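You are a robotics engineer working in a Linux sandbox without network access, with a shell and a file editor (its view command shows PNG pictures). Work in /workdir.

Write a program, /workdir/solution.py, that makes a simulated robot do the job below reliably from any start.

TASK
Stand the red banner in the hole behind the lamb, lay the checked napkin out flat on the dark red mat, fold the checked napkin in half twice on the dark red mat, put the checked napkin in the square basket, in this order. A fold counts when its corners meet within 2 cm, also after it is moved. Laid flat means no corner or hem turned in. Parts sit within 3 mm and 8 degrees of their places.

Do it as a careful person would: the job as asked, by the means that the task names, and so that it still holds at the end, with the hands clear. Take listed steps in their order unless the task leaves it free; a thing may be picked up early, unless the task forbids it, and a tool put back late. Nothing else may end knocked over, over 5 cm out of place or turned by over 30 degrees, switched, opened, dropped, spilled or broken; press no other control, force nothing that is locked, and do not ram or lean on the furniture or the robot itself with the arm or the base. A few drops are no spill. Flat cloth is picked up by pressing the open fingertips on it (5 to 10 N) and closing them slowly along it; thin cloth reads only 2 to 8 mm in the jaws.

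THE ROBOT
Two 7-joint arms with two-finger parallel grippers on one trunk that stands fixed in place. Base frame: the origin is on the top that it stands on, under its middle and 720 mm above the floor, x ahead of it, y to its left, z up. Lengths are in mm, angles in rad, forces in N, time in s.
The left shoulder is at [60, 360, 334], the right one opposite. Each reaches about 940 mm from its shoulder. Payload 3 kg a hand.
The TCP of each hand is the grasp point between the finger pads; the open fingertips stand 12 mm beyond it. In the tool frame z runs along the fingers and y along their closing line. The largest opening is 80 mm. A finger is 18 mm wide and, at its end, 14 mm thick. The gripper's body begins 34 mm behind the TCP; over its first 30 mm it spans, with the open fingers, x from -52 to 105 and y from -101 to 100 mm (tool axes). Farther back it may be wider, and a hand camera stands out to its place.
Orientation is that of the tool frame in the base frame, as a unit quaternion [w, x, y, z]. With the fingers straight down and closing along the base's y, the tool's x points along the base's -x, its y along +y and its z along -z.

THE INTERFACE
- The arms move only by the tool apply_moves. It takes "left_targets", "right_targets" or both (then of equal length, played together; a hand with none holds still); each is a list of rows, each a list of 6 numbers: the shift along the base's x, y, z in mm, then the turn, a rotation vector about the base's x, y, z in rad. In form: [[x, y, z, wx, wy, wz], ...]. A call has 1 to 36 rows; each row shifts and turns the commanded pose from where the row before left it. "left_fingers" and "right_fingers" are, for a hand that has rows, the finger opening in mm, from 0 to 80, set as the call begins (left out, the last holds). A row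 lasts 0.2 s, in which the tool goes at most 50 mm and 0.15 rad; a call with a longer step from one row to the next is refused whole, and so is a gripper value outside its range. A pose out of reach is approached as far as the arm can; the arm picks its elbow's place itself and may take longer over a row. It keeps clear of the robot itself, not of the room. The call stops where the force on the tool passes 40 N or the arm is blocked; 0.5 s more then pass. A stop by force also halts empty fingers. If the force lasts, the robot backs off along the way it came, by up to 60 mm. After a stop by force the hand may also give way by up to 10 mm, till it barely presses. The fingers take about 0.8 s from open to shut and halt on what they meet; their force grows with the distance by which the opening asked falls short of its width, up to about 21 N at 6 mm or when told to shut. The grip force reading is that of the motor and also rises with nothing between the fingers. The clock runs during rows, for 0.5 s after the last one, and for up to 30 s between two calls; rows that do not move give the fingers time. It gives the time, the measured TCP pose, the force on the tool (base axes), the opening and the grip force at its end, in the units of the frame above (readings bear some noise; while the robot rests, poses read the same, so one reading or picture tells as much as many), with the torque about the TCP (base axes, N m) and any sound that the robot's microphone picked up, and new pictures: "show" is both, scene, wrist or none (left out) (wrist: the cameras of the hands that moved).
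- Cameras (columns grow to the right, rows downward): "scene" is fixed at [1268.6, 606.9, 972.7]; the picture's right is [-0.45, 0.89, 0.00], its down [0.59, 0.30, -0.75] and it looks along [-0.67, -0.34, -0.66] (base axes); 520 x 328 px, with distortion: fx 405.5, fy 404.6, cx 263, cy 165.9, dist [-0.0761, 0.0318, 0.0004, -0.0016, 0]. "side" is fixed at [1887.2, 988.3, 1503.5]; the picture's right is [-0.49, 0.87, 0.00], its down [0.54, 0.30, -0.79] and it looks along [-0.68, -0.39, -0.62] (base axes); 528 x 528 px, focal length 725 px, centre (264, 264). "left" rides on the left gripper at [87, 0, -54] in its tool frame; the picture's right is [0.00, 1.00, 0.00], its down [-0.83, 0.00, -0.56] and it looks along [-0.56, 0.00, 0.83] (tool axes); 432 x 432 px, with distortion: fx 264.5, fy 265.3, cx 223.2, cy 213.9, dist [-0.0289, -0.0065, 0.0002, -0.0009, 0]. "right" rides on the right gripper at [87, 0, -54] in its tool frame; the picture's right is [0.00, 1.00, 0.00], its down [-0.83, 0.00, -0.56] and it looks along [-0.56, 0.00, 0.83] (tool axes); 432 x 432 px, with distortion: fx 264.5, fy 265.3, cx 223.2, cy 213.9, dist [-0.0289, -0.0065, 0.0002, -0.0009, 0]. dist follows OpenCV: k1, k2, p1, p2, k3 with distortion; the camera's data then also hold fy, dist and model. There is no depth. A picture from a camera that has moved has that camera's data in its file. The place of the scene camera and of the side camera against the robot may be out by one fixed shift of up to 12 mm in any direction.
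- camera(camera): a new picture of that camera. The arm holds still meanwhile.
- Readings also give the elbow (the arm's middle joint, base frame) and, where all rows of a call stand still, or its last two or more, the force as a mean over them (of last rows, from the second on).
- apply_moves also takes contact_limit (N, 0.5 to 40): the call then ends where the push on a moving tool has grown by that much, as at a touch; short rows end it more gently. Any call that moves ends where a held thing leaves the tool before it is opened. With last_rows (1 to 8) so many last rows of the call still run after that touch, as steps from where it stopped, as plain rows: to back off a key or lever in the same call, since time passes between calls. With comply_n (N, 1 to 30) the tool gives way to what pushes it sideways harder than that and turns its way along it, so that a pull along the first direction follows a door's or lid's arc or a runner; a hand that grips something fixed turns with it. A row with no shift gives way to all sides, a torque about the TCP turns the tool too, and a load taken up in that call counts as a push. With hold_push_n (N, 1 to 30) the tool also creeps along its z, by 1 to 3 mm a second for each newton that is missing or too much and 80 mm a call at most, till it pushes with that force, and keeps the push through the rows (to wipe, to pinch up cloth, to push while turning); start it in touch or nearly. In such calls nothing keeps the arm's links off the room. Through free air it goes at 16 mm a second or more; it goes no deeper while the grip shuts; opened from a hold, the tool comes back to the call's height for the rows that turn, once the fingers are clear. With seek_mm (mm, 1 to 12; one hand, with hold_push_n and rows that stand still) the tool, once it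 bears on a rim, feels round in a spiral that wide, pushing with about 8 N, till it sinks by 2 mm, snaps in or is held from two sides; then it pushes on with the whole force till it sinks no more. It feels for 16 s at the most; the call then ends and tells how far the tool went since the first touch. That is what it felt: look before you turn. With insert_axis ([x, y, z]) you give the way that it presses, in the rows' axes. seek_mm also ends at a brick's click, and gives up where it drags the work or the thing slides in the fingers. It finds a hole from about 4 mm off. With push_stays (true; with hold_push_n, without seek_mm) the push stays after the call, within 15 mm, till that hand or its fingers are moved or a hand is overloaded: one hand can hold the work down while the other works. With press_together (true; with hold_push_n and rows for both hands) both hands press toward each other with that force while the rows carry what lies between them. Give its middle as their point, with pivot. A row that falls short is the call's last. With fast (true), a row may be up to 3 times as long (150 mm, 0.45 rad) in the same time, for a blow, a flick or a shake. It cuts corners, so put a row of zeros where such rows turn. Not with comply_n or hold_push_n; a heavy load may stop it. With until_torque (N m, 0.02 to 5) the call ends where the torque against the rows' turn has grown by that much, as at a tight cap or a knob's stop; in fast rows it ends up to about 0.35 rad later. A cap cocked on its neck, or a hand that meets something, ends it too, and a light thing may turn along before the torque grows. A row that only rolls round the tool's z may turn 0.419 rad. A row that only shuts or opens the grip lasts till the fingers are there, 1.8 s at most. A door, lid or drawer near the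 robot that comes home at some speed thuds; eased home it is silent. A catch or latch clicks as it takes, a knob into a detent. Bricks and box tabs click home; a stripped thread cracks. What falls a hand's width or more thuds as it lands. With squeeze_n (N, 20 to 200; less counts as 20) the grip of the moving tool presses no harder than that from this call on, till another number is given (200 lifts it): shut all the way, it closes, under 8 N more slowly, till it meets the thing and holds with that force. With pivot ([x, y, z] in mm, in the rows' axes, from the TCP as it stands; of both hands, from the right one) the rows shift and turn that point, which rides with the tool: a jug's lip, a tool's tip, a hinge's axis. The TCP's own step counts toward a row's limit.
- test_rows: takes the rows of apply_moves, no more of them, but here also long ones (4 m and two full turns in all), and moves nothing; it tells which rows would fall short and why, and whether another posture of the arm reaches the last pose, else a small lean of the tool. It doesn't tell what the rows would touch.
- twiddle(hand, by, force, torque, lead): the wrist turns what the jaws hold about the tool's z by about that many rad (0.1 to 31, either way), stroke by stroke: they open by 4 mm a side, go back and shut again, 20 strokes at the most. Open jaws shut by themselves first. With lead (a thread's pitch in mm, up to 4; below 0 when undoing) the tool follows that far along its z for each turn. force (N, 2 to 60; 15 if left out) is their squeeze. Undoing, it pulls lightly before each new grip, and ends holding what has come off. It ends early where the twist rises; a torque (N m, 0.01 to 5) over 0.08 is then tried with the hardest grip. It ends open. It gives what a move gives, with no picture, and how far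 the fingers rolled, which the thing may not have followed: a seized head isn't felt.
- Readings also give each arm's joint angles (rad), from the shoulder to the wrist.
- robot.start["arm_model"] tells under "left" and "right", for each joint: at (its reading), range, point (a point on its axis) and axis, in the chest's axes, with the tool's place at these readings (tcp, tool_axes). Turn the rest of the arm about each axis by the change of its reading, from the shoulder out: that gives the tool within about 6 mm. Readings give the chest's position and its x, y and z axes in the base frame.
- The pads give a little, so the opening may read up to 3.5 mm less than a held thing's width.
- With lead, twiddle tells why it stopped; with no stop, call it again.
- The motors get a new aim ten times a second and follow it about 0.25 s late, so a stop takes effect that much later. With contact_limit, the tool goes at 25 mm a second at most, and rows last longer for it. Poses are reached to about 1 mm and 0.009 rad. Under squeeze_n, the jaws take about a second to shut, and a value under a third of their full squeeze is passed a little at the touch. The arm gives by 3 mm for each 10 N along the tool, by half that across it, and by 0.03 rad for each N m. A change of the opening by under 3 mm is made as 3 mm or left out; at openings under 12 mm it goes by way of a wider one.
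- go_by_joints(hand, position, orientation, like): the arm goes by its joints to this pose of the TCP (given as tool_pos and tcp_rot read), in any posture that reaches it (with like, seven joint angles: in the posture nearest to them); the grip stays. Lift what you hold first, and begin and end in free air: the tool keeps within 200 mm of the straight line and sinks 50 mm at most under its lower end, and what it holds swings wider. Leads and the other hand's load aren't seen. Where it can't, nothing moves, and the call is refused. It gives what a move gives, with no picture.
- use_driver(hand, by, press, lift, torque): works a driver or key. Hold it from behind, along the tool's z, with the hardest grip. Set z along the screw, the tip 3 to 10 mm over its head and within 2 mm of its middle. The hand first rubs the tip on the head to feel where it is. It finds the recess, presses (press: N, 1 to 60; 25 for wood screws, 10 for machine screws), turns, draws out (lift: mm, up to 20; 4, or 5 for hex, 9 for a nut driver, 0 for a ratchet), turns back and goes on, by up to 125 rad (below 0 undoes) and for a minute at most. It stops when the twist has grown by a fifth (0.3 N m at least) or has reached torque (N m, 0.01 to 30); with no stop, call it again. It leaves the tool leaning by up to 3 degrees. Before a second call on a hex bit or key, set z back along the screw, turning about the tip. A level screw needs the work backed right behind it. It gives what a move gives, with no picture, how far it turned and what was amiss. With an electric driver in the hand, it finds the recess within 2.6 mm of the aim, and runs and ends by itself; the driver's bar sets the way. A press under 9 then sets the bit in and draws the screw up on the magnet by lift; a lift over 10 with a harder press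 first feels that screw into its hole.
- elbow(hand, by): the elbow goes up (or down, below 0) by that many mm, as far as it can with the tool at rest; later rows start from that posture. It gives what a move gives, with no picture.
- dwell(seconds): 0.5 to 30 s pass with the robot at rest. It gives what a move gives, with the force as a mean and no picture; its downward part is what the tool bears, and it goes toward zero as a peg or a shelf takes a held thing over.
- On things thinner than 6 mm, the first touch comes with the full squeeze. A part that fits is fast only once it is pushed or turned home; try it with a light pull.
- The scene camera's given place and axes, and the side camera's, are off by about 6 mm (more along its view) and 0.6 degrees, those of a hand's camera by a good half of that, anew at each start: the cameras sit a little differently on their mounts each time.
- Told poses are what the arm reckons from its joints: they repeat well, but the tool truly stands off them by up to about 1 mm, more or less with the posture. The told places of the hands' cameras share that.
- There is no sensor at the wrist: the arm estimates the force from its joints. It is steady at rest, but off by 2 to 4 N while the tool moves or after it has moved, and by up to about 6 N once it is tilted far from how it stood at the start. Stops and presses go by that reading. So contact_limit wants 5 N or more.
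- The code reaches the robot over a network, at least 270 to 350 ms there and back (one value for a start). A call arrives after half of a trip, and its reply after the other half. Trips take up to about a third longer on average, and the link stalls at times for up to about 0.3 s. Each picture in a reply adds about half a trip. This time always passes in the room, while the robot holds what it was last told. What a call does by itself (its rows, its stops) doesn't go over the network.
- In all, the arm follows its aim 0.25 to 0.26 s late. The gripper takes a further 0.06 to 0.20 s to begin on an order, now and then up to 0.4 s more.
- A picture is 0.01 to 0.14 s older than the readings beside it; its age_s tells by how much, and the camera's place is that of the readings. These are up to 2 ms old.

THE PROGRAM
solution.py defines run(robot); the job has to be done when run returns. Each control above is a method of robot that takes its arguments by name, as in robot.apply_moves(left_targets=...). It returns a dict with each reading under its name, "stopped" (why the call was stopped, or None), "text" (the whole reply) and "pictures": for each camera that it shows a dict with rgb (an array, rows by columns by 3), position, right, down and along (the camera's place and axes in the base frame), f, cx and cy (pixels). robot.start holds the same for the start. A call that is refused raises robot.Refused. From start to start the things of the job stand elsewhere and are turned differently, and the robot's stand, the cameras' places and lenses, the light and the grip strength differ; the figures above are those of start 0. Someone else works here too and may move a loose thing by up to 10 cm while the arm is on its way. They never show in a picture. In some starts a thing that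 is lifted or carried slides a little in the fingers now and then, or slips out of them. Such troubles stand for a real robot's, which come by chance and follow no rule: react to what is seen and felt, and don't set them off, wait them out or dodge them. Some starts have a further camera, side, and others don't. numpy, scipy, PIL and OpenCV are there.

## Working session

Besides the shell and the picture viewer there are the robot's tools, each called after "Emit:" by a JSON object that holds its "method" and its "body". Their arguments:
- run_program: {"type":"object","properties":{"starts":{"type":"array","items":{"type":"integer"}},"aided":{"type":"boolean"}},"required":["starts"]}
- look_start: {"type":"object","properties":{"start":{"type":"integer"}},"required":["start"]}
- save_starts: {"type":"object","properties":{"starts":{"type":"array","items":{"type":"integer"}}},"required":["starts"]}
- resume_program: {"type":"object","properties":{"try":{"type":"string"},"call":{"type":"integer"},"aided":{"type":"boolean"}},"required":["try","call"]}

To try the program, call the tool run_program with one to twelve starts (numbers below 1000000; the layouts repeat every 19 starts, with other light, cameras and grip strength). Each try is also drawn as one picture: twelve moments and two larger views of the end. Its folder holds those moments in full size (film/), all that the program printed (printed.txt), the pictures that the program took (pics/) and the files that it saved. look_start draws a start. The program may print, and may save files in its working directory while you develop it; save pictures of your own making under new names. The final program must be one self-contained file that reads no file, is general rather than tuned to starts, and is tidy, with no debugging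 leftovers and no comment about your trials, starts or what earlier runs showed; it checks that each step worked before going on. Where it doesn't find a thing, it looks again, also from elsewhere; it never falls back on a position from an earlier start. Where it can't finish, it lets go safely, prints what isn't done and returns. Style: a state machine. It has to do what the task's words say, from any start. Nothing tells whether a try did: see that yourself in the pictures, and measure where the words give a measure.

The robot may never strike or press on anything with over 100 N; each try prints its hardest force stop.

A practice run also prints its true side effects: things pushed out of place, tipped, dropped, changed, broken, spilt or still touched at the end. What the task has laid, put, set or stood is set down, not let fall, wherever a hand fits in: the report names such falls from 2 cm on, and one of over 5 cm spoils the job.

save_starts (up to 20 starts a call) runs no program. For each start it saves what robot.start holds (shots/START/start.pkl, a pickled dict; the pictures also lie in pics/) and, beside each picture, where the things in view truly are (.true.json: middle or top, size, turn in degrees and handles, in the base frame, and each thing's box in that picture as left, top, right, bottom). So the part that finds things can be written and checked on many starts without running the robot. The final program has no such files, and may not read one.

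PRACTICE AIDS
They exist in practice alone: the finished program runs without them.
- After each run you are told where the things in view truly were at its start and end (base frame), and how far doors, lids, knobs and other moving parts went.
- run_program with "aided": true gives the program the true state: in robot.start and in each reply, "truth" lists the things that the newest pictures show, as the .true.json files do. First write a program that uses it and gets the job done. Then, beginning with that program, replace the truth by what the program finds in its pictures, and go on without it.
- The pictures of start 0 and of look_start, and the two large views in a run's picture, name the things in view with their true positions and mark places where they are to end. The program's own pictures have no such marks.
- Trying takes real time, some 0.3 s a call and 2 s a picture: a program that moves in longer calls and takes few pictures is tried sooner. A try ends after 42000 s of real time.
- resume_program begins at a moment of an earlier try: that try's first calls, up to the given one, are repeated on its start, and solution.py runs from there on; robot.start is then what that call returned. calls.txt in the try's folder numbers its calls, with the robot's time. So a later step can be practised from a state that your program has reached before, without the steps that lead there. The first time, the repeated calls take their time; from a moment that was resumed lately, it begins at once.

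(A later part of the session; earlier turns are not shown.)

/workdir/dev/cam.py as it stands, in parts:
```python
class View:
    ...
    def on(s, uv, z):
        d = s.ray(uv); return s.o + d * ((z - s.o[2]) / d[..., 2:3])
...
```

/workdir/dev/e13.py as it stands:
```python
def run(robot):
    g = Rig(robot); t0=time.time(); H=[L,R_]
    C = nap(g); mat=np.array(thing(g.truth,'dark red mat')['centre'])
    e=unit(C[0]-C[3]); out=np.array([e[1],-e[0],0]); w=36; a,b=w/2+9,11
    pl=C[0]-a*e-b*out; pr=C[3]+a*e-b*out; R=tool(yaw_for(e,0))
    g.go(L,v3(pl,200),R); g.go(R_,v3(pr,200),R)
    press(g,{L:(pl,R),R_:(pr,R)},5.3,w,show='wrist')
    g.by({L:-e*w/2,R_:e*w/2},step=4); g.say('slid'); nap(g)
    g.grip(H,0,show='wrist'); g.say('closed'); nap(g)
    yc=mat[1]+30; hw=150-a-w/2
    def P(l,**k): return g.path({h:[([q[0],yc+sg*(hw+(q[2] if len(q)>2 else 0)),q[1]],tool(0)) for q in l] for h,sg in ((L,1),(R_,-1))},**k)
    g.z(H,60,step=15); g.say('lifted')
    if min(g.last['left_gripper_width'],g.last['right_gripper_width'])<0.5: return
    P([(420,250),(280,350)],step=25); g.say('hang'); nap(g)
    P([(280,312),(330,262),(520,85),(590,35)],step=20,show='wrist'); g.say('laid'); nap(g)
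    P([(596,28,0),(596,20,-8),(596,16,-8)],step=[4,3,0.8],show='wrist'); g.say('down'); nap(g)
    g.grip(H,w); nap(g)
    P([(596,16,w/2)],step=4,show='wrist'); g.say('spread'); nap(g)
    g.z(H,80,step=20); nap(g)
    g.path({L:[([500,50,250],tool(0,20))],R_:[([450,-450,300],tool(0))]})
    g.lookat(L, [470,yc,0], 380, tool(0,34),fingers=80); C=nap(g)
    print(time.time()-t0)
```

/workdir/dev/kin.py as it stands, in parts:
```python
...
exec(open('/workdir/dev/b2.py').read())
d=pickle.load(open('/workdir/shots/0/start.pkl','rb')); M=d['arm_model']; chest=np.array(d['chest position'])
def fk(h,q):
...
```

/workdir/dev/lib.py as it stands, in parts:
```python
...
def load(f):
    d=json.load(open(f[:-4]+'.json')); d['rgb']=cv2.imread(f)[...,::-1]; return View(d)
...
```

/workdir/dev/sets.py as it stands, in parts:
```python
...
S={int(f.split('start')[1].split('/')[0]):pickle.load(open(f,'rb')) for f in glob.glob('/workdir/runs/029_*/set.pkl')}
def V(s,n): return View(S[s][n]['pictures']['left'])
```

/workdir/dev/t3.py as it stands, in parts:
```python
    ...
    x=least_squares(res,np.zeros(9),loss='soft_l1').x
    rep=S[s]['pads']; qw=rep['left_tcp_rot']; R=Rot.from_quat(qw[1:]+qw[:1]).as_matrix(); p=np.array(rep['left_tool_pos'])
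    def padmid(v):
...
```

```bash
mkdir -p /workdir/src; cd /workdir/src; cat > a_core.py <<'E'
"""Stand the banner behind the lamb, spread the napkin, fold it twice and put it in the basket.

A state machine: each state looks, acts, checks the outcome and names the next state.
All looking is done with the left hand's camera. Lengths are in mm, angles in degrees.
"""
from collections import Counter

import cv2
import numpy as np
from scipy import ndimage
from scipy.spatial.transform import Rotation

LEFT, RIGHT = 'left', 'right'
BOTH = (LEFT, RIGHT)
UP = np.array([0.0, 0.0, 1.0])

# The robot
SHOULDER = {LEFT: np.array([60.0, 360.0]), RIGHT: np.array([60.0, -360.0])}
CAMERA_IN_TOOL = np.array([87.0, 0.0, -54.0])
CAMERA_TILT = 34.0                        # between the camera's view and the fingers
PADS_IN_TOOL = np.array([1.2, 0.0, 1.7])  # midway between the open pads' outlines
PADS_APART = 89.0
RIGHT_REST = np.array([480.0, -480.0, 300.0])
TRAVEL_Z = 200.0                          # the fingers clear everything on the table

# The things
MAT_SIZE, MAT_TOP = (520.0, 600.0), 4.0
BASKET_SIDE, BASKET_RIM = 220.0, 30.0
HOLE_RADIUS, HOLE_TOP, HOLE_DEPTH = 4.6, 22.0, 17.0
POLE_RADIUS, POLE_LENGTH = 4.0, 131.0     # from the foot to the middle of the ball
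BALL_RADIUS, BALL_HEIGHT = 5.0, 138.0
NAPKIN_SIDE, CLOTH = 300.0, 1.3


class Setback(Exception):
    """A step did not work as planned; the state machine decides how to go on."""


# ---------------------------------------------------------------- geometry

def norm(v):
    return float(np.linalg.norm(v))


def unit(v):
    return np.asarray(v, float) / max(norm(v), 1e-9)


def at(p, z):
    """The point above or below p at height z."""
    return np.array([p[0], p[1], z], float)


def heading(angle):
    return np.array([np.cos(np.radians(angle)), np.sin(np.radians(angle))])


def bearing(v):
    return float(np.degrees(np.arctan2(v[1], v[0])))


def nearest_turn(angle, near, period=360.0):
    return (angle - near + period / 2) % period - period / 2 + near


def angle_between(a, b):
    return float(np.degrees(np.arccos(np.clip(unit(a) @ unit(b), -1, 1))))


def turn_onto(a, b):
    """The smallest rotation that takes direction a to direction b."""
    axis = unit(np.cross(a, b))
    return Rotation.from_rotvec(axis * np.radians(angle_between(a, b))).as_matrix()


def tool(yaw=0.0, pitch=0.0, roll=0.0):
    """Fingers down and closing across the yaw's heading; pitch leans the wrist along it."""
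    turn = Rotation.from_euler('ZYX', [yaw, pitch, roll], degrees=True).as_matrix()
    return turn @ np.diag([-1.0, 1.0, -1.0])


# ---------------------------------------------------------------- arms

class Arms:
    """Moves the hands through absolute poses and keeps the latest readings."""

    MAX_ROWS, MAX_TURN = 36, 0.13

    def __init__(self, robot):
        self.robot = robot
        self.reply = robot.start
        self.aim = {}
        self.forget_aims(BOTH)

    def forget_aims(self, hands):
        self.aim.update({h: (self.position(h), self.rotation(h)) for h in hands})

    def position(self, hand):
        return np.array(self.reply[hand + '_tool_pos'], float)

    def rotation(self, hand):
        w, x, y, z = self.reply[hand + '_tcp_rot']
        return Rotation.from_quat([x, y, z, w]).as_matrix()

    def opening(self, hand):
        return float(self.reply[hand + '_gripper_width'])

    def force(self, hand):
        return np.array(self.reply[hand + '_wrist_force'], float)

    def send(self, rows, fingers=None, **options):
        """One call of rows for each hand; raises Setback if it ends early."""
        for hand in rows:
            options[hand + '_targets'] = [[float(x) for x in row] for row in rows[hand]]
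            if fingers is not None:
                options[hand + '_fingers'] = float(fingers)
        try:
            self.reply = self.robot.apply_moves(**options)
        except self.robot.Refused as refusal:
            self.forget_aims(rows)
            raise Setback(f'a move was refused: {refusal}') from None
        if self.reply['stopped']:
            self.forget_aims(rows)
            raise Setback(f"a move stopped: {self.reply['stopped']}")

    def follow(self, paths, step=45.0, fingers=None, picture=False, slack=12.0):
        """Lead each hand through its (position, rotation) waypoints; None keeps the last one.

        step is the length of a row: one number, or one for each waypoint.
        """
        aim = {h: self.aim[h] for h in paths}
        rows = {h: [] for h in paths}
        legs = list(zip(*paths.values()))
        for leg, length in zip(legs, np.broadcast_to(step, len(legs))):
            change = {}
            for hand, (p, r) in zip(paths, leg):
                p0, r0 = aim[hand]
                aim[hand] = (p0 if p is None else np.array(p, float), r0 if r is None else r)
                turn = Rotation.from_matrix(aim[hand][1] @ r0.T).as_rotvec()
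                change[hand] = np.r_[aim[hand][0] - p0, turn]
            need = max(max(norm(c[:3]) / length, norm(c[3:]) / self.MAX_TURN) for c in change.values())
            count = max(1, int(np.ceil(need)))
            for hand in paths:
                rows[hand] += [change[hand] / count] * count
        total = len(next(iter(rows.values())))
        for first in range(0, total, self.MAX_ROWS):
            last = first + self.MAX_ROWS
            options = {'show': 'wrist'} if picture and last >= total else {}
            self.send({h: r[first:last] for h, r in rows.items()}, None if first else fingers, **options)
        self.aim.update(aim)
        for hand, (p, r) in aim.items():
            askew = Rotation.from_matrix(r @ self.rotation(hand).T).magnitude()
            if norm(p - self.position(hand)) > slack or askew > 0.1:
                self.forget_aims(paths)
                raise Setback(f'the {hand} hand fell short of its aim')

    def go(self, hand, position=None, rotation=None, **options):
        self.follow({hand: [(position, rotation)]}, **options)

    def shift(self, shifts, **options):
        self.follow({h: [(self.aim[h][0] + d, None)] for h, d in shifts.items()}, **options)

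    def rise(self, hands, z, **options):
        """Bring those of the hands that are lower straight up to z."""
        low = [h for h in hands if self.aim[h][0][2] < z - 1]
        if low:
            self.follow({h: [(at(self.aim[h][0], z), None)] for h in low}, **options)

    def travel(self, hand, position, rotation, **options):
        """Go to a pose over the top of everything on the table."""
        here = self.aim[hand][0]
        self.follow({hand: [(at(here, max(here[2], TRAVEL_Z)), None),
                            (at(position, max(position[2], TRAVEL_Z)), rotation),
                            (position, None), (None, None)]}, **options)

    def set_fingers(self, hands, opening):
        self.send({h: [np.zeros(6)] for h in hands}, opening)
E
cat > b_vision.py <<'E'


# ---------------------------------------------------------------- pictures

class View:
    """A picture of the left hand's camera with its geometry; the table's grey has colour 1, 1, 1."""

    def __init__(self, reply, white, mount_error):
        picture = reply['pictures'][LEFT]
        w, x, y, z = reply['left_tcp_rot']
        self.tool_rotation = Rotation.from_quat([x, y, z, w]).as_matrix()
        self.tool_position = np.array(reply['left_tool_pos'], float)
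        self.origin = np.array(picture['position'], float) + self.tool_rotation @ mount_error
        self.axes = np.array([picture['right'], picture['down'], picture['along']], float)
        self.focal = picture['f']
        self.lens = np.array([[self.focal, 0, picture['cx']],
                              [0, picture.get('fy') or self.focal, picture['cy']], [0, 0, 1.0]])
        dist = picture.get('dist')
        self.dist = np.zeros(5) if dist is None else np.array(dist, float)
        self.rgb = cv2.GaussianBlur((np.asarray(picture['rgb']) / white).astype(np.float32), (0, 0), 0.6)
        self.clear = self._past_fingers(reply['left_gripper_width'])

    def _past_fingers(self, opening):
        """The pixels that the hand itself does not hide."""
        clear = np.ones(self.rgb.shape[:2], np.uint8)
        half = opening / 2 - 4
        tips = np.array([[11.0, -half, 13.0], [11.0, half, 13.0]]) @ self.tool_rotation.T
        (left, row), (right, _) = self.pixel(self.tool_position + tips).astype(int)
        clear[row:, :left] = clear[row:, right:] = clear[row + 115:] = 0
        return clear

    def pixel(self, points):
        local = (np.asarray(points, float) - self.origin) @ self.axes.T
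        depth = np.maximum(local[..., 2], 1e-3)
        x, y = np.clip(local[..., 0] / depth, -3, 3), np.clip(local[..., 1] / depth, -3, 3)
        k1, k2, p1, p2, k3 = self.dist
        r2 = np.minimum(x * x + y * y, 2.0)
        gain = 1 + r2 * (k1 + r2 * (k2 + r2 * k3))
        bent = np.stack([x * gain + 2 * p1 * x * y + p2 * (r2 + 2 * x * x),
                         y * gain + 2 * p2 * x * y + p1 * (r2 + 2 * y * y)], -1)
        return bent * np.diag(self.lens)[:2] + self.lens[:2, 2]

    def ray(self, pixels):
        pixels = np.asarray(pixels, float)
        flat = cv2.undistortPoints(pixels.reshape(-1, 1, 2), self.lens, self.dist).reshape(-1, 2)
        rays = np.c_[flat, np.ones(len(flat))] @ self.axes
        return (rays / np.linalg.norm(rays, axis=1, keepdims=True)).reshape(pixels.shape[:-1] + (3,))

    def on_level(self, pixels, z):
        rays = self.ray(pixels)
        return self.origin + rays * (z - self.origin[2]) / np.minimum(rays[..., 2:], -1e-3)

    def scale(self, point):
        """Pixels per mm at a point."""
        return self.focal / max((point - self.origin) @ self.axes[2], 1.0)

    def sample(self, grid):
        """The colours at a grid of points, and which of the points are in clear view."""
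        u, v = np.moveaxis(self.pixel(grid).astype(np.float32), -1, 0)
        return (cv2.remap(self.rgb, u, v, cv2.INTER_LINEAR),
                cv2.remap(self.clear, u, v, cv2.INTER_NEAREST) > 0)


class Plan:
    """A square of a view, redrawn from straight above at the level of its centre."""

    def __init__(self, view, centre, half, cell=1.0):
        self.low, self.cell = np.asarray(centre[:2], float) - half, cell
        ticks = np.arange(0, 2 * half, cell)
        x, y = np.meshgrid(ticks + self.low[0], ticks + self.low[1])
        self.rgb, self.seen = view.sample(np.dstack([x, y, np.full_like(x, centre[2])]))

    def disc(self, diameter):
        size = int(diameter / self.cell) | 1
        return cv2.getStructuringElement(cv2.MORPH_ELLIPSE, (size, size))

    def closed(self, mask, diameter):
        return cv2.morphologyEx(mask.astype(np.uint8), cv2.MORPH_CLOSE, self.disc(diameter)) > 0

    def opened(self, mask, diameter):
        return cv2.morphologyEx(mask.astype(np.uint8), cv2.MORPH_OPEN, self.disc(diameter)) > 0

    def within(self, polygon):
        mask = np.zeros(self.seen.shape, np.uint8)
        return cv2.fillPoly(mask, [np.round((polygon - self.low) / self.cell).astype(np.int32)], 1) > 0

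    def outlines(self, mask):
        """The outlines of a mask's patches in the base frame, anticlockwise, the largest first."""
        found = cv2.findContours(mask.astype(np.uint8), cv2.RETR_EXTERNAL, cv2.CHAIN_APPROX_NONE)[0]
        found = sorted(found, key=cv2.contourArea, reverse=True)
        return [c[::-1, 0] * self.cell + self.low for c in found]


class Box:
    """The smallest rectangle round an outline; size[0] runs along yaw, which lies near the base's x."""

    def __init__(self, outline):
        self.yaw = nearest_turn(cv2.minAreaRect(outline.astype(np.float32))[2], 0, 90)
        self.axes = np.array([heading(self.yaw), heading(self.yaw + 90)])
        local = outline @ self.axes.T
        self.size = local.max(0) - local.min(0)
        self.centre = (local.max(0) + local.min(0)) / 2 @ self.axes

    def corners(self, margin=0.0):
        signs = np.array([[-1, -1], [1, -1], [1, 1], [-1, 1]])
        return self.centre + signs * (self.size / 2 + margin) @ self.axes

    def holds(self, points, margin=0.0):
        return bool((np.abs((points - self.centre) @ self.axes.T) <= self.size / 2 + margin).all())


def area(outline):
    return cv2.contourArea(outline.astype(np.float32))


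def channels(rgb):
    return np.moveaxis(rgb, -1, 0)


def is_red(rgb):
    r, g, b = channels(rgb)
    return (g < 0.55 * r) & (b < 0.6 * r) & (r > 0.12)


def is_green(rgb):
    r, g, b = channels(rgb)
    return (g > 1.25 * r) & (g > 1.5 * b) & (g > r + 0.06)


def is_yellow(rgb):
    r, g, b = channels(rgb)
    return (g > 0.52 * r) & (g < r) & (b < 0.36 * g) & (r > 0.5)


def is_wood(rgb):
    r, g, b = channels(rgb)
    return (g > 0.55 * r) & (g < 0.92 * r) & (b < 0.7 * r) & (r > 0.5)


def is_blue(rgb):
    r, _, b = channels(rgb)
    return b > 1.2 * r + 0.04


def patches(mask, least):
    """The pixels (column, row) of each connected patch of a mask, the largest first."""
    labels, _ = ndimage.label(mask)
    found = []
    for number, (rows, columns) in enumerate(ndimage.find_objects(labels), 1):
        pixels = np.argwhere(labels[rows, columns] == number)[:, ::-1] + (columns.start, rows.start)
        if len(pixels) >= least:
            found.append(pixels)
    return sorted(found, key=len, reverse=True)


def triangulate(sightings):
    """The point nearest to the rays of some (view, pixel) pairs, and by how much they miss it."""
    across = [(np.eye(3) - np.outer(v.ray(p), v.ray(p)), v.origin) for v, p in sightings]
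    point = np.linalg.lstsq(sum(m for m, _ in across), sum(m @ o for m, o in across), rcond=None)[0]
    return point, max(norm(m @ (point - o)) for m, o in across)


def table_colour(view):
    """The colour of the grey table under the camera, or None."""
    plan = Plan(view, at(view.origin, 0), 260, 4)
    colours = plan.rgb[plan.seen]
    colours = colours[(colours.min(1) > 0.55 * colours.max(1)) & (colours.min(1) > 45)]
    if len(colours) < 500:
        return None
    return np.median(colours / colours[:, 1:2], 0) * np.percentile(colours[:, 1], 60)


def find_mount_error(view):
    """How far the camera sits from its told place, from the open black pads seen against the mat."""
    r, g, _ = channels(view.rgb)
    redness = r - g
    dark = (redness < 0.5 * np.median(redness[view.clear > 0])) & (g < 0.42)
    dark[:int(view.lens[1, 2]) + 40] = False
    pads = patches(ndimage.binary_opening(dark, np.ones((5, 5))), 1200)
    if len(pads) != 2:
        return None
    first, second = view.ray(sorted((p.mean(0) for p in pads), key=lambda p: p[0])) @ view.tool_rotation
    far = np.linalg.lstsq(np.c_[-first, second], [0, PADS_APART, 0], rcond=None)[0]
    camera = (view.origin - view.tool_position) @ view.tool_rotation
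    error = PADS_IN_TOOL - camera - (first * far[0] + second * far[1]) / 2
    return error if norm(error) < 18 else None


def find_mat(view):
    """The box round as much of the mat as the view shows, or None."""
    plan = Plan(view, at(view.origin, MAT_TOP), 480, 2)
    outlines = plan.outlines(plan.opened(is_red(plan.rgb) & plan.seen, 24))
    if not outlines or area(outlines[0]) < 22000:
        return None
    return Box(outlines[0])


def find_basket(view):
    plan = Plan(view, at(view.origin, BASKET_RIM), 440, 2)
    wood = plan.closed(plan.opened(is_wood(plan.rgb) & plan.seen, 4), 22)
    for outline in plan.outlines(plan.opened(ndimage.binary_fill_holes(wood), 50)):
        box = Box(outline)
        if np.abs(box.size - BASKET_SIDE).max() < 30:
            return box
    return None


def find_hole(view):
    """The mouth of the hole, a black disc in the lamb's green base, or None."""
    green = is_green(view.rgb)
    brightness = view.rgb[..., 1]
    rows, columns = np.indices(green.shape)
    for pixels in patches(ndimage.binary_fill_holes(green) & ~green & (view.clear > 0), 6):
        centre = pixels.mean(0)
        radius = HOLE_RADIUS * view.scale(view.on_level(centre, HOLE_TOP))
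        if not 0.25 < len(pixels) / (np.pi * radius ** 2) < 2 or brightness[tuple(pixels.T[::-1])].min() > 0.2:
            continue
        for _ in range(3):
            distance = np.hypot(columns - centre[0], rows - centre[1])
            around = np.median(brightness[(distance > radius + 1.5) & (distance < radius + 3)])
            weight = np.clip(0.8 - brightness / around, 1e-6, 0.6) * (distance < radius + 2.5)
            centre = np.array(ndimage.center_of_mass(weight)[::-1])
        return view.on_level(centre, HOLE_TOP)
    return None


def find_lamb(view):
    """Roughly where the lamb's green base is, or None."""
    plan = Plan(view, at(view.origin, HOLE_TOP), 440, 2)
    for outline in plan.outlines(plan.closed(is_green(plan.rgb) & plan.seen, 30)):
        box = Box(outline)
        if area(outline) > 700 and box.size.max() < 150 and box.size.min() < 85:
            return box.centre
    return None


def yellow_spots(view):
    """The middles of the small yellow patches: the banner's ball and the cross on its flag."""
    spots = []
    for pixels in patches(is_yellow(view.rgb) & (view.clear > 0), 8):
        centre = pixels.mean(0)
        r, g, b = channels(view.rgb[pixels[:, 1], pixels[:, 0]])
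        size = np.ptp(pixels, axis=0).max() / view.scale(view.on_level(centre, BALL_HEIGHT))
        if size < 34 and np.percentile(b / g, 20) < 0.27:
            spots.append(centre)
    return spots
E
cd ../dev; cat > t5.py <<'E'
import pickle,glob
for f in ('a_core','b_vision'): exec(open('/workdir/src/%s.py'%f).read())
np.set_printoptions(precision=1,suppress=True,linewidth=200)
S={int(f.split('start')[1].split('/')[0]):pickle.load(open(f,'rb')) for f in glob.glob('/workdir/runs/029_*/set.pkl')}
def T(s,name):
    for n in S[s]:
        for t in S[s][n].get('truth',[]):
            if t['name']==name and 'centre' in t: return t
CAL={}
for s in S:
    w=table_colour(View(S[s]['s1'],1,np.zeros(3))); CAL[s]=(w,find_mount_error(View(S[s]['pads'],w,np.zeros(3))))
def V(s,n): return View(S[s][n],*CAL[s])
def hcat(ims):
    H=max(i.shape[0] for i in ims); return np.hstack([cv2.copyMakeBorder(i,0,H-i.shape[0],0,4,0) for i in ims])
def vcat(ims):
    W=max(i.shape[1] for i in ims); return np.vstack([cv2.copyMakeBorder(i,0,4,0,W-i.shape[1],0) for i in ims])
def u8(rgb): return np.ascontiguousarray(np.clip(rgb*160,0,255).astype(np.uint8)[...,::-1])
if __name__=='__main__':
  for s in sorted(S):
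    m=find_mat(V(s,'s0')); b=find_basket(V(s,'s1')); l=T(s,'plaster lamb'); h=at(l['centre'][:2]-45*heading(l['yaw']),22)
    print(s,*CAL[s],'mat',m.centre-T(s,'dark red mat')['centre'][:2],m.size,'bask',b and (b.centre-T(s,'square basket')['centre'][:2],b.size),'lamb',find_lamb(V(s,'s1'))-l['centre'][:2])
    print('   hole',*[(lambda x:None if x is None else (x-h)[:2])(find_hole(V(s,n))) for n in ('s1','h0','h1','h2','i1','i2','b2')])
    k=np.array(T(s,'banner block')['centre']); fy=T(s,'easter banner')['yaw']; A=np.array([at(heading(fy),0),at(heading(fy+90),0),UP]);k[2]=0
    print('   spots',*[(n,[(A@(V(s,n).on_level(p,138)-k))[:2].round().tolist() for p in yellow_spots(V(s,n))]) for n in ('s1','h2','b0','b1','b2')])
    a,b=V(s,'b0'),V(s,'b1')
    print('   tri',*[(A@(P-k),round(e,1)) for P,e in [triangulate([(a,p),(b,q)]) for p in yellow_spots(a) for q in yellow_spots(b)] if e<2])
E
python3 t5.py
```

```text
0 [126.9 120.1 108.9] [-4.6  1.   5.6] mat [0.8 0.7] [516. 596.] bask (array([ 0.9, -2.4]), array([222., 222.])) lamb [8.  0.2]
   hole None [0.5 1. ] [-0.2  0.8] [0.3 0.9] [0.  0.4] [0.3 0.7] [-0.5  0.1]
   spots ('s1', [[-234.0, 44.0], [-242.0, -44.0]]) ('h2', [[32.0, -19.0], [8.0, -1.0]]) ('b0', [[23.0, -17.0], [8.0, -0.0]]) ('b1', [[8.0, -0.0]]) ('b2', [[7.0, -0.0], [-71.0, -91.0]])
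   tri (array([ 29.5,   4.2, 106.8]), 1.2) (array([  7.7,  -0.4, 138. ]), 0.1)
1 [140.4 134.8 123.5] [6.9 3.3 0.8] mat [-2.6 -2.1] [514. 596.] bask (array([-3. , -2.4]), array([224., 222.])) lamb [16.5 13.4]
   hole None None [-1.7  1.1] None [-1.1 -0. ] [-1.3 -0.2] [-1.6  0.9]
   spots ('s1', [[-262.0, -77.0]]) ('h2', [[32.0, -12.0], [8.0, 0.0]]) ('b0', [[23.0, -18.0], [9.0, -1.0]]) ('b1', [[8.0, -1.0]]) ('b2', [[7.0, -0.0]])
   tri (array([ 30.6,   2.9, 108.1]), 0.9) (array([  8.4,  -0.8, 137.7]), 0.5)
3 [152.3 121.4 101.5] [-2.8 -3.7 -1.7] mat [-0.3  0.1] [517.1 596.8] bask (array([-0.6, -1.6]), array([222., 224.])) lamb [ 7.9 -0.5]
   hole None [-0.9  1.7] [-0.4  1.9] [-0.3  0.3] [-0.7  1.5] [-0.6  1.4] [0.2 1.6]
   spots ('s1', [[-185.0, -162.0], [-147.0, -157.0], [-229.0, -41.0], [-215.0, -137.0], [-90.0, -149.0]]) ('h2', [[37.0, -16.0], [9.0, -1.0]]) ('b0', [[28.0, -17.0], [8.0, -2.0], [-19.0, -68.0]]) ('b1', [[6.0, -1.0], [10.0, -9.0], [-70.0, -50.0], [-62.0, -107.0], [-72.0, -39.0], [-69.0, -61.0], [-75.0, -14.0], [-66.0, -79.0], [-65.0, -88.0], [-59.0, -124.0], [-70.0, -55.0]]) ('b2', [[7.0, 0.0], [-45.0, -105.0], [-105.0, -112.0], [-113.0, -113.0], [-82.0, -109.0], [-66.0, -107.0]])
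   tri (array([ 28. ,  -0.7, 110.6]), 0.1) (array([  7.9,   0.1, 135.3]), 0.0)
4 [159.9 159.7 153.5] [2.1 1.3 5. ] mat [ 1.6 -2.3] [514.8 595.4] bask (array([ 2.3, -3.6]), array([220., 220.])) lamb [20.8 12.9]
   hole None None None None None [ 1.  -0.1] None
   spots ('s1', []) ('h2', [[34.0, -11.0], [9.0, -0.0]]) ('b0', [[29.0, -17.0], [8.0, 1.0]]) ('b1', [[8.0, 1.0], [10.0, -10.0]]) ('b2', [[8.0, 1.0]])
   tri (array([ 28.1,  -0.2, 112.8]), 0.3) (array([  8.3,   0.6, 138.3]), 0.1)
5 [167.8 143.6 117.7] [ 2.1  1.5 -6.7] mat [-5.4 -3.9] [515.7 596.9] bask (array([-2.6, -3.6]), array([224., 222.])) lamb [15.9 11.9]
   hole None [-2.4 -0.9] [-2.   1.2] [-1.4 -2.1] [-2.3 -0. ] [-1.9  0.3] [-2.2  2.3]
   spots ('s1', [[-115.0, -139.0]]) ('h2', [[38.0, -14.0], [12.0, -2.0]]) ('b0', [[25.0, -18.0], [9.0, -2.0]]) ('b1', [[9.0, -2.0], [-75.0, -35.0], [-74.0, -18.0]]) ('b2', [[8.0, -0.0], [-60.0, -101.0], [-97.0, -99.0]])
   tri (array([ 30.9,   3.4, 105.2]), 1.3) (array([  9.1,  -2. , 137.5]), 0.2)
7 [127.2 124.6 118. ] [-0.9  2.2  4.7] mat [1.8 0.1] [515.9 596.5] bask (array([ 0.4, -1.3]), array([222., 222.])) lamb [9.5 1.2]
   hole None [0.8 0.1] [-0.5 -0.2] [1.  0.3] [0.3 0.1] [ 0.6 -0.1] [-0.3 -1. ]
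   spots ('s1', [[7.0, 1.0]]) ('h2', [[6.0, -0.0], [36.0, -8.0]]) ('b0', [[26.0, -17.0], [8.0, -0.0], [-112.0, -26.0], [-73.0, -22.0], [-87.0, -24.0]]) ('b1', [[8.0, -0.0], [10.0, -8.0], [-79.0, 9.0], [-120.0, 5.0]]) ('b2', [[8.0, -0.0], [-50.0, -84.0], [-111.0, 23.0]])
   tri (array([ 27.8,  -1. , 112.9]), 0.2) (array([  7.8,  -0.3, 137.7]), 0.1) (array([-148.1,   47.1,   24.2]), 0.6)
11 [152.5 144.7 128.5] [ 1.5 -2.3 -0.6] mat [-3.3 -3.1] [514. 596.] bask (array([-2.7, -3. ]), array([222., 222.])) lamb [ 4.3 -2. ]
   hole None [-1.7 -0.9] [-1.4  0.2] [-1.4 -2. ] [-1.5 -0. ] [-1.1 -0.3] [-1. -0.]
   spots ('s1', [[9.0, 0.0]]) ('h2', [[8.0, -1.0], [37.0, -11.0]]) ('b0', [[26.0, -18.0], [8.0, -2.0], [-124.0, 0.0]]) ('b1', [[7.0, -0.0], [9.0, -8.0], [-78.0, 36.0]]) ('b2', [[7.0, 0.0]])
   tri (array([ 27.7,  -1.1, 111.5]), 0.3) (array([  7.7,  -0. , 136.1]), 0.3) (array([  7.2,  -7.7, 143. ]), 2.0)
14 [145.8 141.1 134.8] [ 2.6  3.4 -0.1] mat [ 0.6 -1.1] [514.6 594.8] bask (array([ 0. , -3.2]), array([222., 220.])) lamb [42.2 15.5]
   hole None None [-0.6 -0.2] None [ 0.2 -0.6] [-0. -0.] None
   spots ('s1', []) ('h2', [[32.0, -12.0], [8.0, -1.0]]) ('b0', [[28.0, -18.0], [8.0, -1.0]]) ('b1', [[8.0, -0.0], [10.0, -9.0]]) ('b2', [[8.0, -0.0]])
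   tri (array([ 28.1,  -1. , 112. ]), 0.1) (array([  8.3,  -0.2, 137.1]), 0.1)
16 [152.8 154.7 141.2] [-1.8  4.7  4.2] mat [ 2.4 -1.6] [515.  596.1] bask (array([ 3.9, -2.5]), array([222., 222.])) lamb [13.5  4.4]
   hole None [ 0.5 -0.4] [-1.5 -1. ] [1. 1.] [-0.3 -0.8] [-0.4 -0.1] [-1.4 -0.2]
   spots ('s1', [[8.0, 3.0]]) ('h2', [[8.0, -0.0], [31.0, -7.0]]) ('b0', [[25.0, -18.0], [8.0, -1.0]]) ('b1', [[8.0, -3.0]]) ('b2', [[7.0, -0.0]])
   tri (array([ 28.8,   4.6, 106.7]), 1.8) (array([  7.3,  -2.5, 139.4]), 0.6)
18 [149.7 143.8 131.6] [-2.1  4.1 -1.4] mat [-1.9 -1.6] [517.3 597.2] bask (array([-0.6, -0.7]), array([224., 222.])) lamb [20.6 10.8]
   hole None [-0.2 -0.3] [-0.2 -0.2] [-0.5 -1.3] [-0.1 -0.5] [-0.1 -0.6] [-0.3 -0. ]
   spots ('s1', [[8.0, 1.0]]) ('h2', [[9.0, -0.0], [34.0, -12.0]]) ('b0', [[21.0, -17.0], [8.0, -0.0]]) ('b1', [[8.0, 1.0]]) ('b2', [[8.0, 0.0]])
   tri (array([ 29.8,   3.7, 106.4]), 1.2) (array([  8.1,   0.6, 137. ]), 0.4)
```

```bash
cd /workdir/src; python3 - <<'E'
s=open('b_vision.py').read()
a=s.index('def find_hole'); b=s.index('def find_lamb')
s=s[:a]+'''def find_hole(view):
    """The mouth of the hole, a black disc in the lamb's green base, or None."""
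    green = is_green(view.rgb)
    brightness = view.rgb[..., 1]
    dark = brightness < 0.45 * ndimage.grey_closing(brightness, 19)
    rows, columns = np.indices(green.shape)
    for pixels in patches(dark & (view.clear > 0), 8):
        centre = pixels.mean(0)
        radius = HOLE_RADIUS * view.scale(view.on_level(centre, HOLE_TOP))
        if not 0.3 < len(pixels) / (np.pi * radius ** 2) < 1.8:
            continue
        for _ in range(3):
            distance = np.hypot(columns - centre[0], rows - centre[1])
            ring = (distance > radius + 1.5) & (distance < radius + 3)
            weight = np.clip(0.8 - brightness / max(np.median(brightness[ring]), 0.01), 1e-6, 0.6)
            centre = np.array(ndimage.center_of_mass(weight * (distance < radius + 2.5))[::-1])
        if green[ring].mean() > 0.8 and dark[ring].mean() < 0.05:
            return view.on_level(centre, HOLE_TOP)
    return None


'''+s[b:]
s=s.replace('''def is_blue(rgb):''','''def is_brown(rgb):
    r, g, b = channels(rgb)
    return (g > 0.5 * r) & (g < 0.87 * r) & (b < 0.78 * r) & (r < 0.75)


def is_blue(rgb):''')
a=s.index('def yellow_spots')
s=s[:a]+'''def find_block(view):
    """Roughly where the dark block is that the banner first stands in, or None."""
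    plan = Plan(view, at(view.origin, BLOCK_TOP), 440, 2)
    solid = plan.opened(plan.closed(plan.opened(is_brown(plan.rgb) & plan.seen, 10), 16), 26)
    for outline in plan.outlines(solid):
        box = Box(outline)
        if area(outline) > 1300 and box.size.max() < 95:
            return box.centre
    return None


def yellow_spots(view, near, z, reach):
    """The small yellow patches that would lie within reach of a place if they were at height z."""
    spots = []
    for pixels in patches(is_yellow(view.rgb) & (view.clear > 0), 12):
        place = view.on_level(pixels.mean(0), z)
        if np.ptp(pixels, axis=0).max() / view.scale(place) < 34 and norm(place[:2] - near[:2]) < reach:
            spots.append(pixels.mean(0))
    return spots


def find_ball(views, near):
    """The ball on top of an upright banner that stands at about a given place, or None."""
    sightings = [(view, pixel) for view in views for pixel in yellow_spots(view, near, BALL_HEIGHT, 35)]
    fits = [triangulate(pair) for pair in combinations(sightings, 2) if pair[0][0] is not pair[1][0]]
    fits = [(miss + 0.3 * abs(point[2] - BALL_HEIGHT), point) for point, miss in fits]
    miss, point = min(fits, key=lambda fit: fit[0], default=(np.inf, None))
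    return point if miss < 3.5 else None


def find_flag(views, ball):
    """The bearing of an upright banner's flag, from the yellow cross on it, or None."""
    offsets = [(view.on_level(pixel, CROSS_HEIGHT) - ball)[:2]
               for view in views for pixel in yellow_spots(view, ball, CROSS_HEIGHT, CROSS_OUT + 7)
               if norm(pixel - view.pixel(ball)) > 1.5 * BALL_RADIUS * view.scale(ball)]
    offsets = [offset for offset in offsets if norm(offset) > CROSS_OUT - 7]
    return bearing(np.mean(offsets, 0)) if offsets else None


def find_held_ball(view):
    """The pixel and the radius in pixels of the ball of a banner between the fingers, or None."""
    yellow = is_yellow(view.rgb, dimmest=0.15)
    yellow[:int(view.pixel(view.tool_position)[1]) - 40] = False
    depth = ndimage.distance_transform_edt(ndimage.binary_fill_holes(yellow))
    if depth.max() < 12:
        return None
    centre = np.argwhere(depth > depth.max() - 1.5).mean(0)[::-1]
    return centre, float(depth.max())


def find_foot(view):
    """The pixel of the middle of a held pole's foot, seen against the lamb's base, or None."""
    r, g, b = channels(view.rgb)
    wood = np.minimum(r, 1.4 * g) - b
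    column, row = view.pixel(view.tool_position + view.tool_rotation @ [9, 0, 16]).astype(int)
    strip = np.zeros(wood.shape, bool)
    strip[:row, column - 26:column + 27] = True
    poles = [p for p in patches(strip & (wood > 0.3), 300) if p[:, 1].max() > row - 25]
    if not poles:
        return None
    top = poles[0][:, 1].min()
    middle = int(round(poles[0][poles[0][:, 1] < top + 8, 0].mean()))
    if top < 8:
        return None
    across = wood[top + 4:top + 9, middle - 9:middle + 10].mean(0)
    weight = np.clip(across / across.max() - 0.35, 0, 0.3)
    along = wood[top - 6:top + 7, middle - 1:middle + 2].mean(1)
    behind, level = along[:3].mean(), along[-3:].mean()
    if level < behind + 0.15 or weight[0] + weight[-1] > 0.2:
        return None
    end = top + 6.5 - np.clip((along - behind) / (level - behind) * 2 - 0.5, 0, 1).sum()
    radius = POLE_RADIUS * view.scale(view.tool_position - (POLE_LENGTH - GRIP_BELOW_BALL) * UP)
    return np.array([middle + weight @ np.arange(-9, 10) / weight.sum(), end + radius])
'''
s=s.replace('''def is_yellow(rgb):
    r, g, b = channels(rgb)
    return (g > 0.52 * r) & (g < r) & (b < 0.36 * g) & (r > 0.5)''','''def is_yellow(rgb, dimmest=0.5):
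    r, g, b = channels(rgb)
    return (g > 0.52 * r) & (g < r) & (b < 0.36 * g) & (r > dimmest)''')
open('b_vision.py','w').write(s)
s=open('a_core.py').read()
s=s.replace("from collections import Counter\n","from collections import Counter\nfrom itertools import combinations\n")
s=s.replace("NAPKIN_SIDE, CLOTH","CROSS_OUT, CROSS_HEIGHT = 20.0, 111.0     # the flag's cross, out from under the ball\nBLOCK_TOP = 24.0\nGRIP_BELOW_BALL = 18.0\nNAPKIN_SIDE, CLOTH")
open('a_core.py','w').write(s)
E
cd ../dev; cat > t6.py <<'E'
from t5 import *
ims=[]
for s in sorted(S):
    l=T(s,'plaster lamb'); h=at(l['centre'][:2]-45*heading(l['yaw']),22); k=np.array(T(s,'banner block')['centre']); fy=T(s,'easter banner')['yaw']
    kb=find_block(V(s,'s1')); vs=[V(s,'b0'),V(s,'b1')]; B=find_ball(vs,kb)
    print(s,'hole',*[(lambda x:None if x is None else (x-h)[:2])(find_hole(V(s,n))) for n in ('s1','h0','h1','h2','i1','i2','b2')],'block',kb-k[:2],B,'flag',round(find_flag(vs,B)-fy))
    o=[]
    for n in ('i1','i2','i5'):
        v=V(s,n); f=find_foot(v); hb=find_held_ball(v); hh=find_hole(v)
        if f is None: o.append(None); continue
        F=v.on_level(f,v.tool_position[2]-113); rel=F-v.tool_position+np.array(S[s]['i3']['left_tool_pos'])-hh; yw=bearing(h[:2]-SHOULDER[LEFT])
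        o.append('%s %s'%(np.array([rel[:2]@heading(yw),rel[:2]@heading(yw+90)]),f))
    print('    ',*o,'z',S[s]['i4']['left_tool_pos'][2],S[s]['i4']['left_wrist_force'][2],'ball',*['%s %.1f'%find_held_ball(V(s,n)) for n in ('i0','i1','i3','i4')])
    v=V(s,'i1'); im=u8(v.rgb); m=is_yellow(v.rgb,.15); cv2.drawContours(im,cv2.findContours(m.astype(np.uint8),cv2.RETR_LIST,1)[0],-1,(255,0,0)); ims.append(cv2.resize(im[200:,180:260],None,fx=2,fy=2))
cv2.imwrite('../tmp/m.png',hcat(ims))
E
python3 t6.py
```

```text
0 hole [ 0.4 -0.8] [0.5 1. ] [-0.2  0.8] [0.3 0.9] [0.  0.4] [0.3 0.7] [-0.5  0.1] block [0.9 1.6] [432.4 233.3 138. ] flag 2
     [2.  0.2] [222.5 230.6] [2.5 0.1] [222.8 231. ] [ 1.1 -0.6] [222.4 228.9] z 132.9 1.4 ball [220.4 378.8] 19.0 [220.6 378.8] 19.0 [220.7 378.5] 19.0 [220.8 379.3] 19.0
1 hole [-4.3 -0.6] [-1.8 -0.6] [-1.7  1.1] [-0.3 -0.8] [-1.1 -0. ] [-1.3 -0.2] [-1.6  0.9] block [-2.   2.6] [433.2 218.6 137.7] flag 2
     [3.3 0.7] [219.1 238.4] [3.5 1.1] [219.3 238.7] [2.9 1.4] [219.1 238.1] z 135.6 10.1 ball [213.8 380.6] 16.5 [213.9 380.6] 16.5 [213.9 380.6] 16.8 [213.8 380.9] 16.5
3 hole [-1.9 -0.2] [-0.9  1.7] [-0.4  1.9] [-0.3  0.3] [-0.7  1.5] [-0.6  1.4] [0.2 1.6] block [-0.   1.9] [432.  236.2 135.3] flag -3
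     [ 2.5 -0.8] [228.8 227.3] [ 3.2 -0.5] [229.2 228. ] [ 1.1 -1.3] [229.  225.3] z 132.0 3.9 ball [237.5 354.8] 17.0 [237.5 354.5] 17.0 [237.6 354.2] 17.0 [237.3 355.3] 17.0
4 hole None [ 1.  -0.7] [ 0.4 -0.6] [ 0.1 -0.5] [ 0.8 -0.2] [ 1.  -0.1] [ 0.5 -0.5] block [ 1.5 -1.6] [436.7 227.8 138.3] flag 1
     [ 0.7 -0.3] [222.3 237.9] [ 2.2 -0.7] [222.8 239. ] [ 0.1 -0.8] [222.5 236.7] z 132.7 0.4 ball [221. 388.] 18.0 [220.7 388.2] 17.3 [220.8 388.7] 17.3 [220.9 389. ] 17.3
5 hole [-6.3 -1.7] [-2.4 -0.9] [-2.   1.2] [-1.4 -2.1] [-2.3 -0. ] [-1.9  0.3] [-2.2  2.3] block [-4.6 -0.6] [436.4 244.9 137.5] flag 1
     [5.5 1.5] [221.4 228.1] [5.3 1.6] [221.8 228.3] [5.2 1.8] [221.8 227.6] z 135.3 10.5 ball [221.1 350.6] 16.0 [221.1 350.4] 16.0 [221.  350.5] 15.5 [220.8 350.1] 15.3
7 hole [ 1.3 -0.7] [0.8 0.1] [-0.5 -0.2] [1.  0.3] [0.3 0.1] [ 0.6 -0.1] [-0.3 -1. ] block [1.5 1.7] [404.1 235.2 137.7] flag 0
     [ 1.9 -0.8] [220.3 234.3] [ 2.2 -1.1] [220.7 235. ] [ 0.6 -0.5] [220.6 233.8] z 133.1 4.7 ball [216.2 384. ] 18.4 [216.2 383.8] 18.2 [216.2 384.1] 18.4 [216.2 384.1] 18.4
11 hole [-3.8 -2.8] [-1.7 -0.9] [-1.4  0.2] [-1.4 -2. ] [-1.5 -0. ] [-1.1 -0.3] [-1. -0.] block [-0.7  0. ] [356.4 241.3 136.1] flag -3
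     [3.4 1.9] [227.2 231.6] [3.3 1.9] [227.5 231.9] [2.6 2.3] [227.2 231.2] z 135.0 10.1 ball [234.3 370. ] 16.8 [234.3 370.1] 16.8 [234.3 370.1] 16.8 [234.3 370.1] 16.8
14 hole [-2.2 -2.6] [-0.1 -0.2] [-0.6 -0.2] [-0.1 -0.2] [ 0.2 -0.6] [-0. -0.] [-0.5 -0.2] block [0.3 1.8] [409.4 220.9 137.1] flag -1
     [-0.2  2.2] [219.7 231.4] [0.7 1.8] [219.7 231.6] [2.2 1.5] [219.5 231.4] z 131.8 -0.6 ball [213.  367.2] 17.0 [212.6 367.3] 16.3 [212.7 367.2] 16.5 [213.  366.8] 16.8
16 hole [ 0.2 -0.6] [ 0.5 -0.4] [-1.5 -1. ] [1. 1.] [-0.3 -0.8] [-0.4 -0.1] [-1.4 -0.2] block [2.9 1.5] [339.9 243.9 139.4] flag 7
     [0.9 2.6] [217.2 233.6] [1.9 2.3] [217.4 234.2] [0.8 2. ] [217.1 233.4] z 135.9 15.7 ball [209.4 379.6] 18.0 [209.1 379.9] 18.0 [209.1 379.9] 18.0 [209.1 379.9] 17.9
18 hole [-1.9 -0.6] [-0.2 -0.3] [-0.2 -0.2] [-0.5 -1.3] [-0.1 -0.5] [-0.1 -0.6] [-0.3 -0. ] block [-0.6  2.1] [405.8 237.1 137. ] flag -2
     [ 3.5 -0.6] [218.3 228.7] [ 4.2 -0.3] [218.5 229.5] [3.3 0. ] [218.3 228.5] z 135.4 10.6 ball [210.3 361.4] 17.0 [210.3 361.4] 17.1 [210.3 361.4] 17.3 [210.3 361.3] 17.3
```

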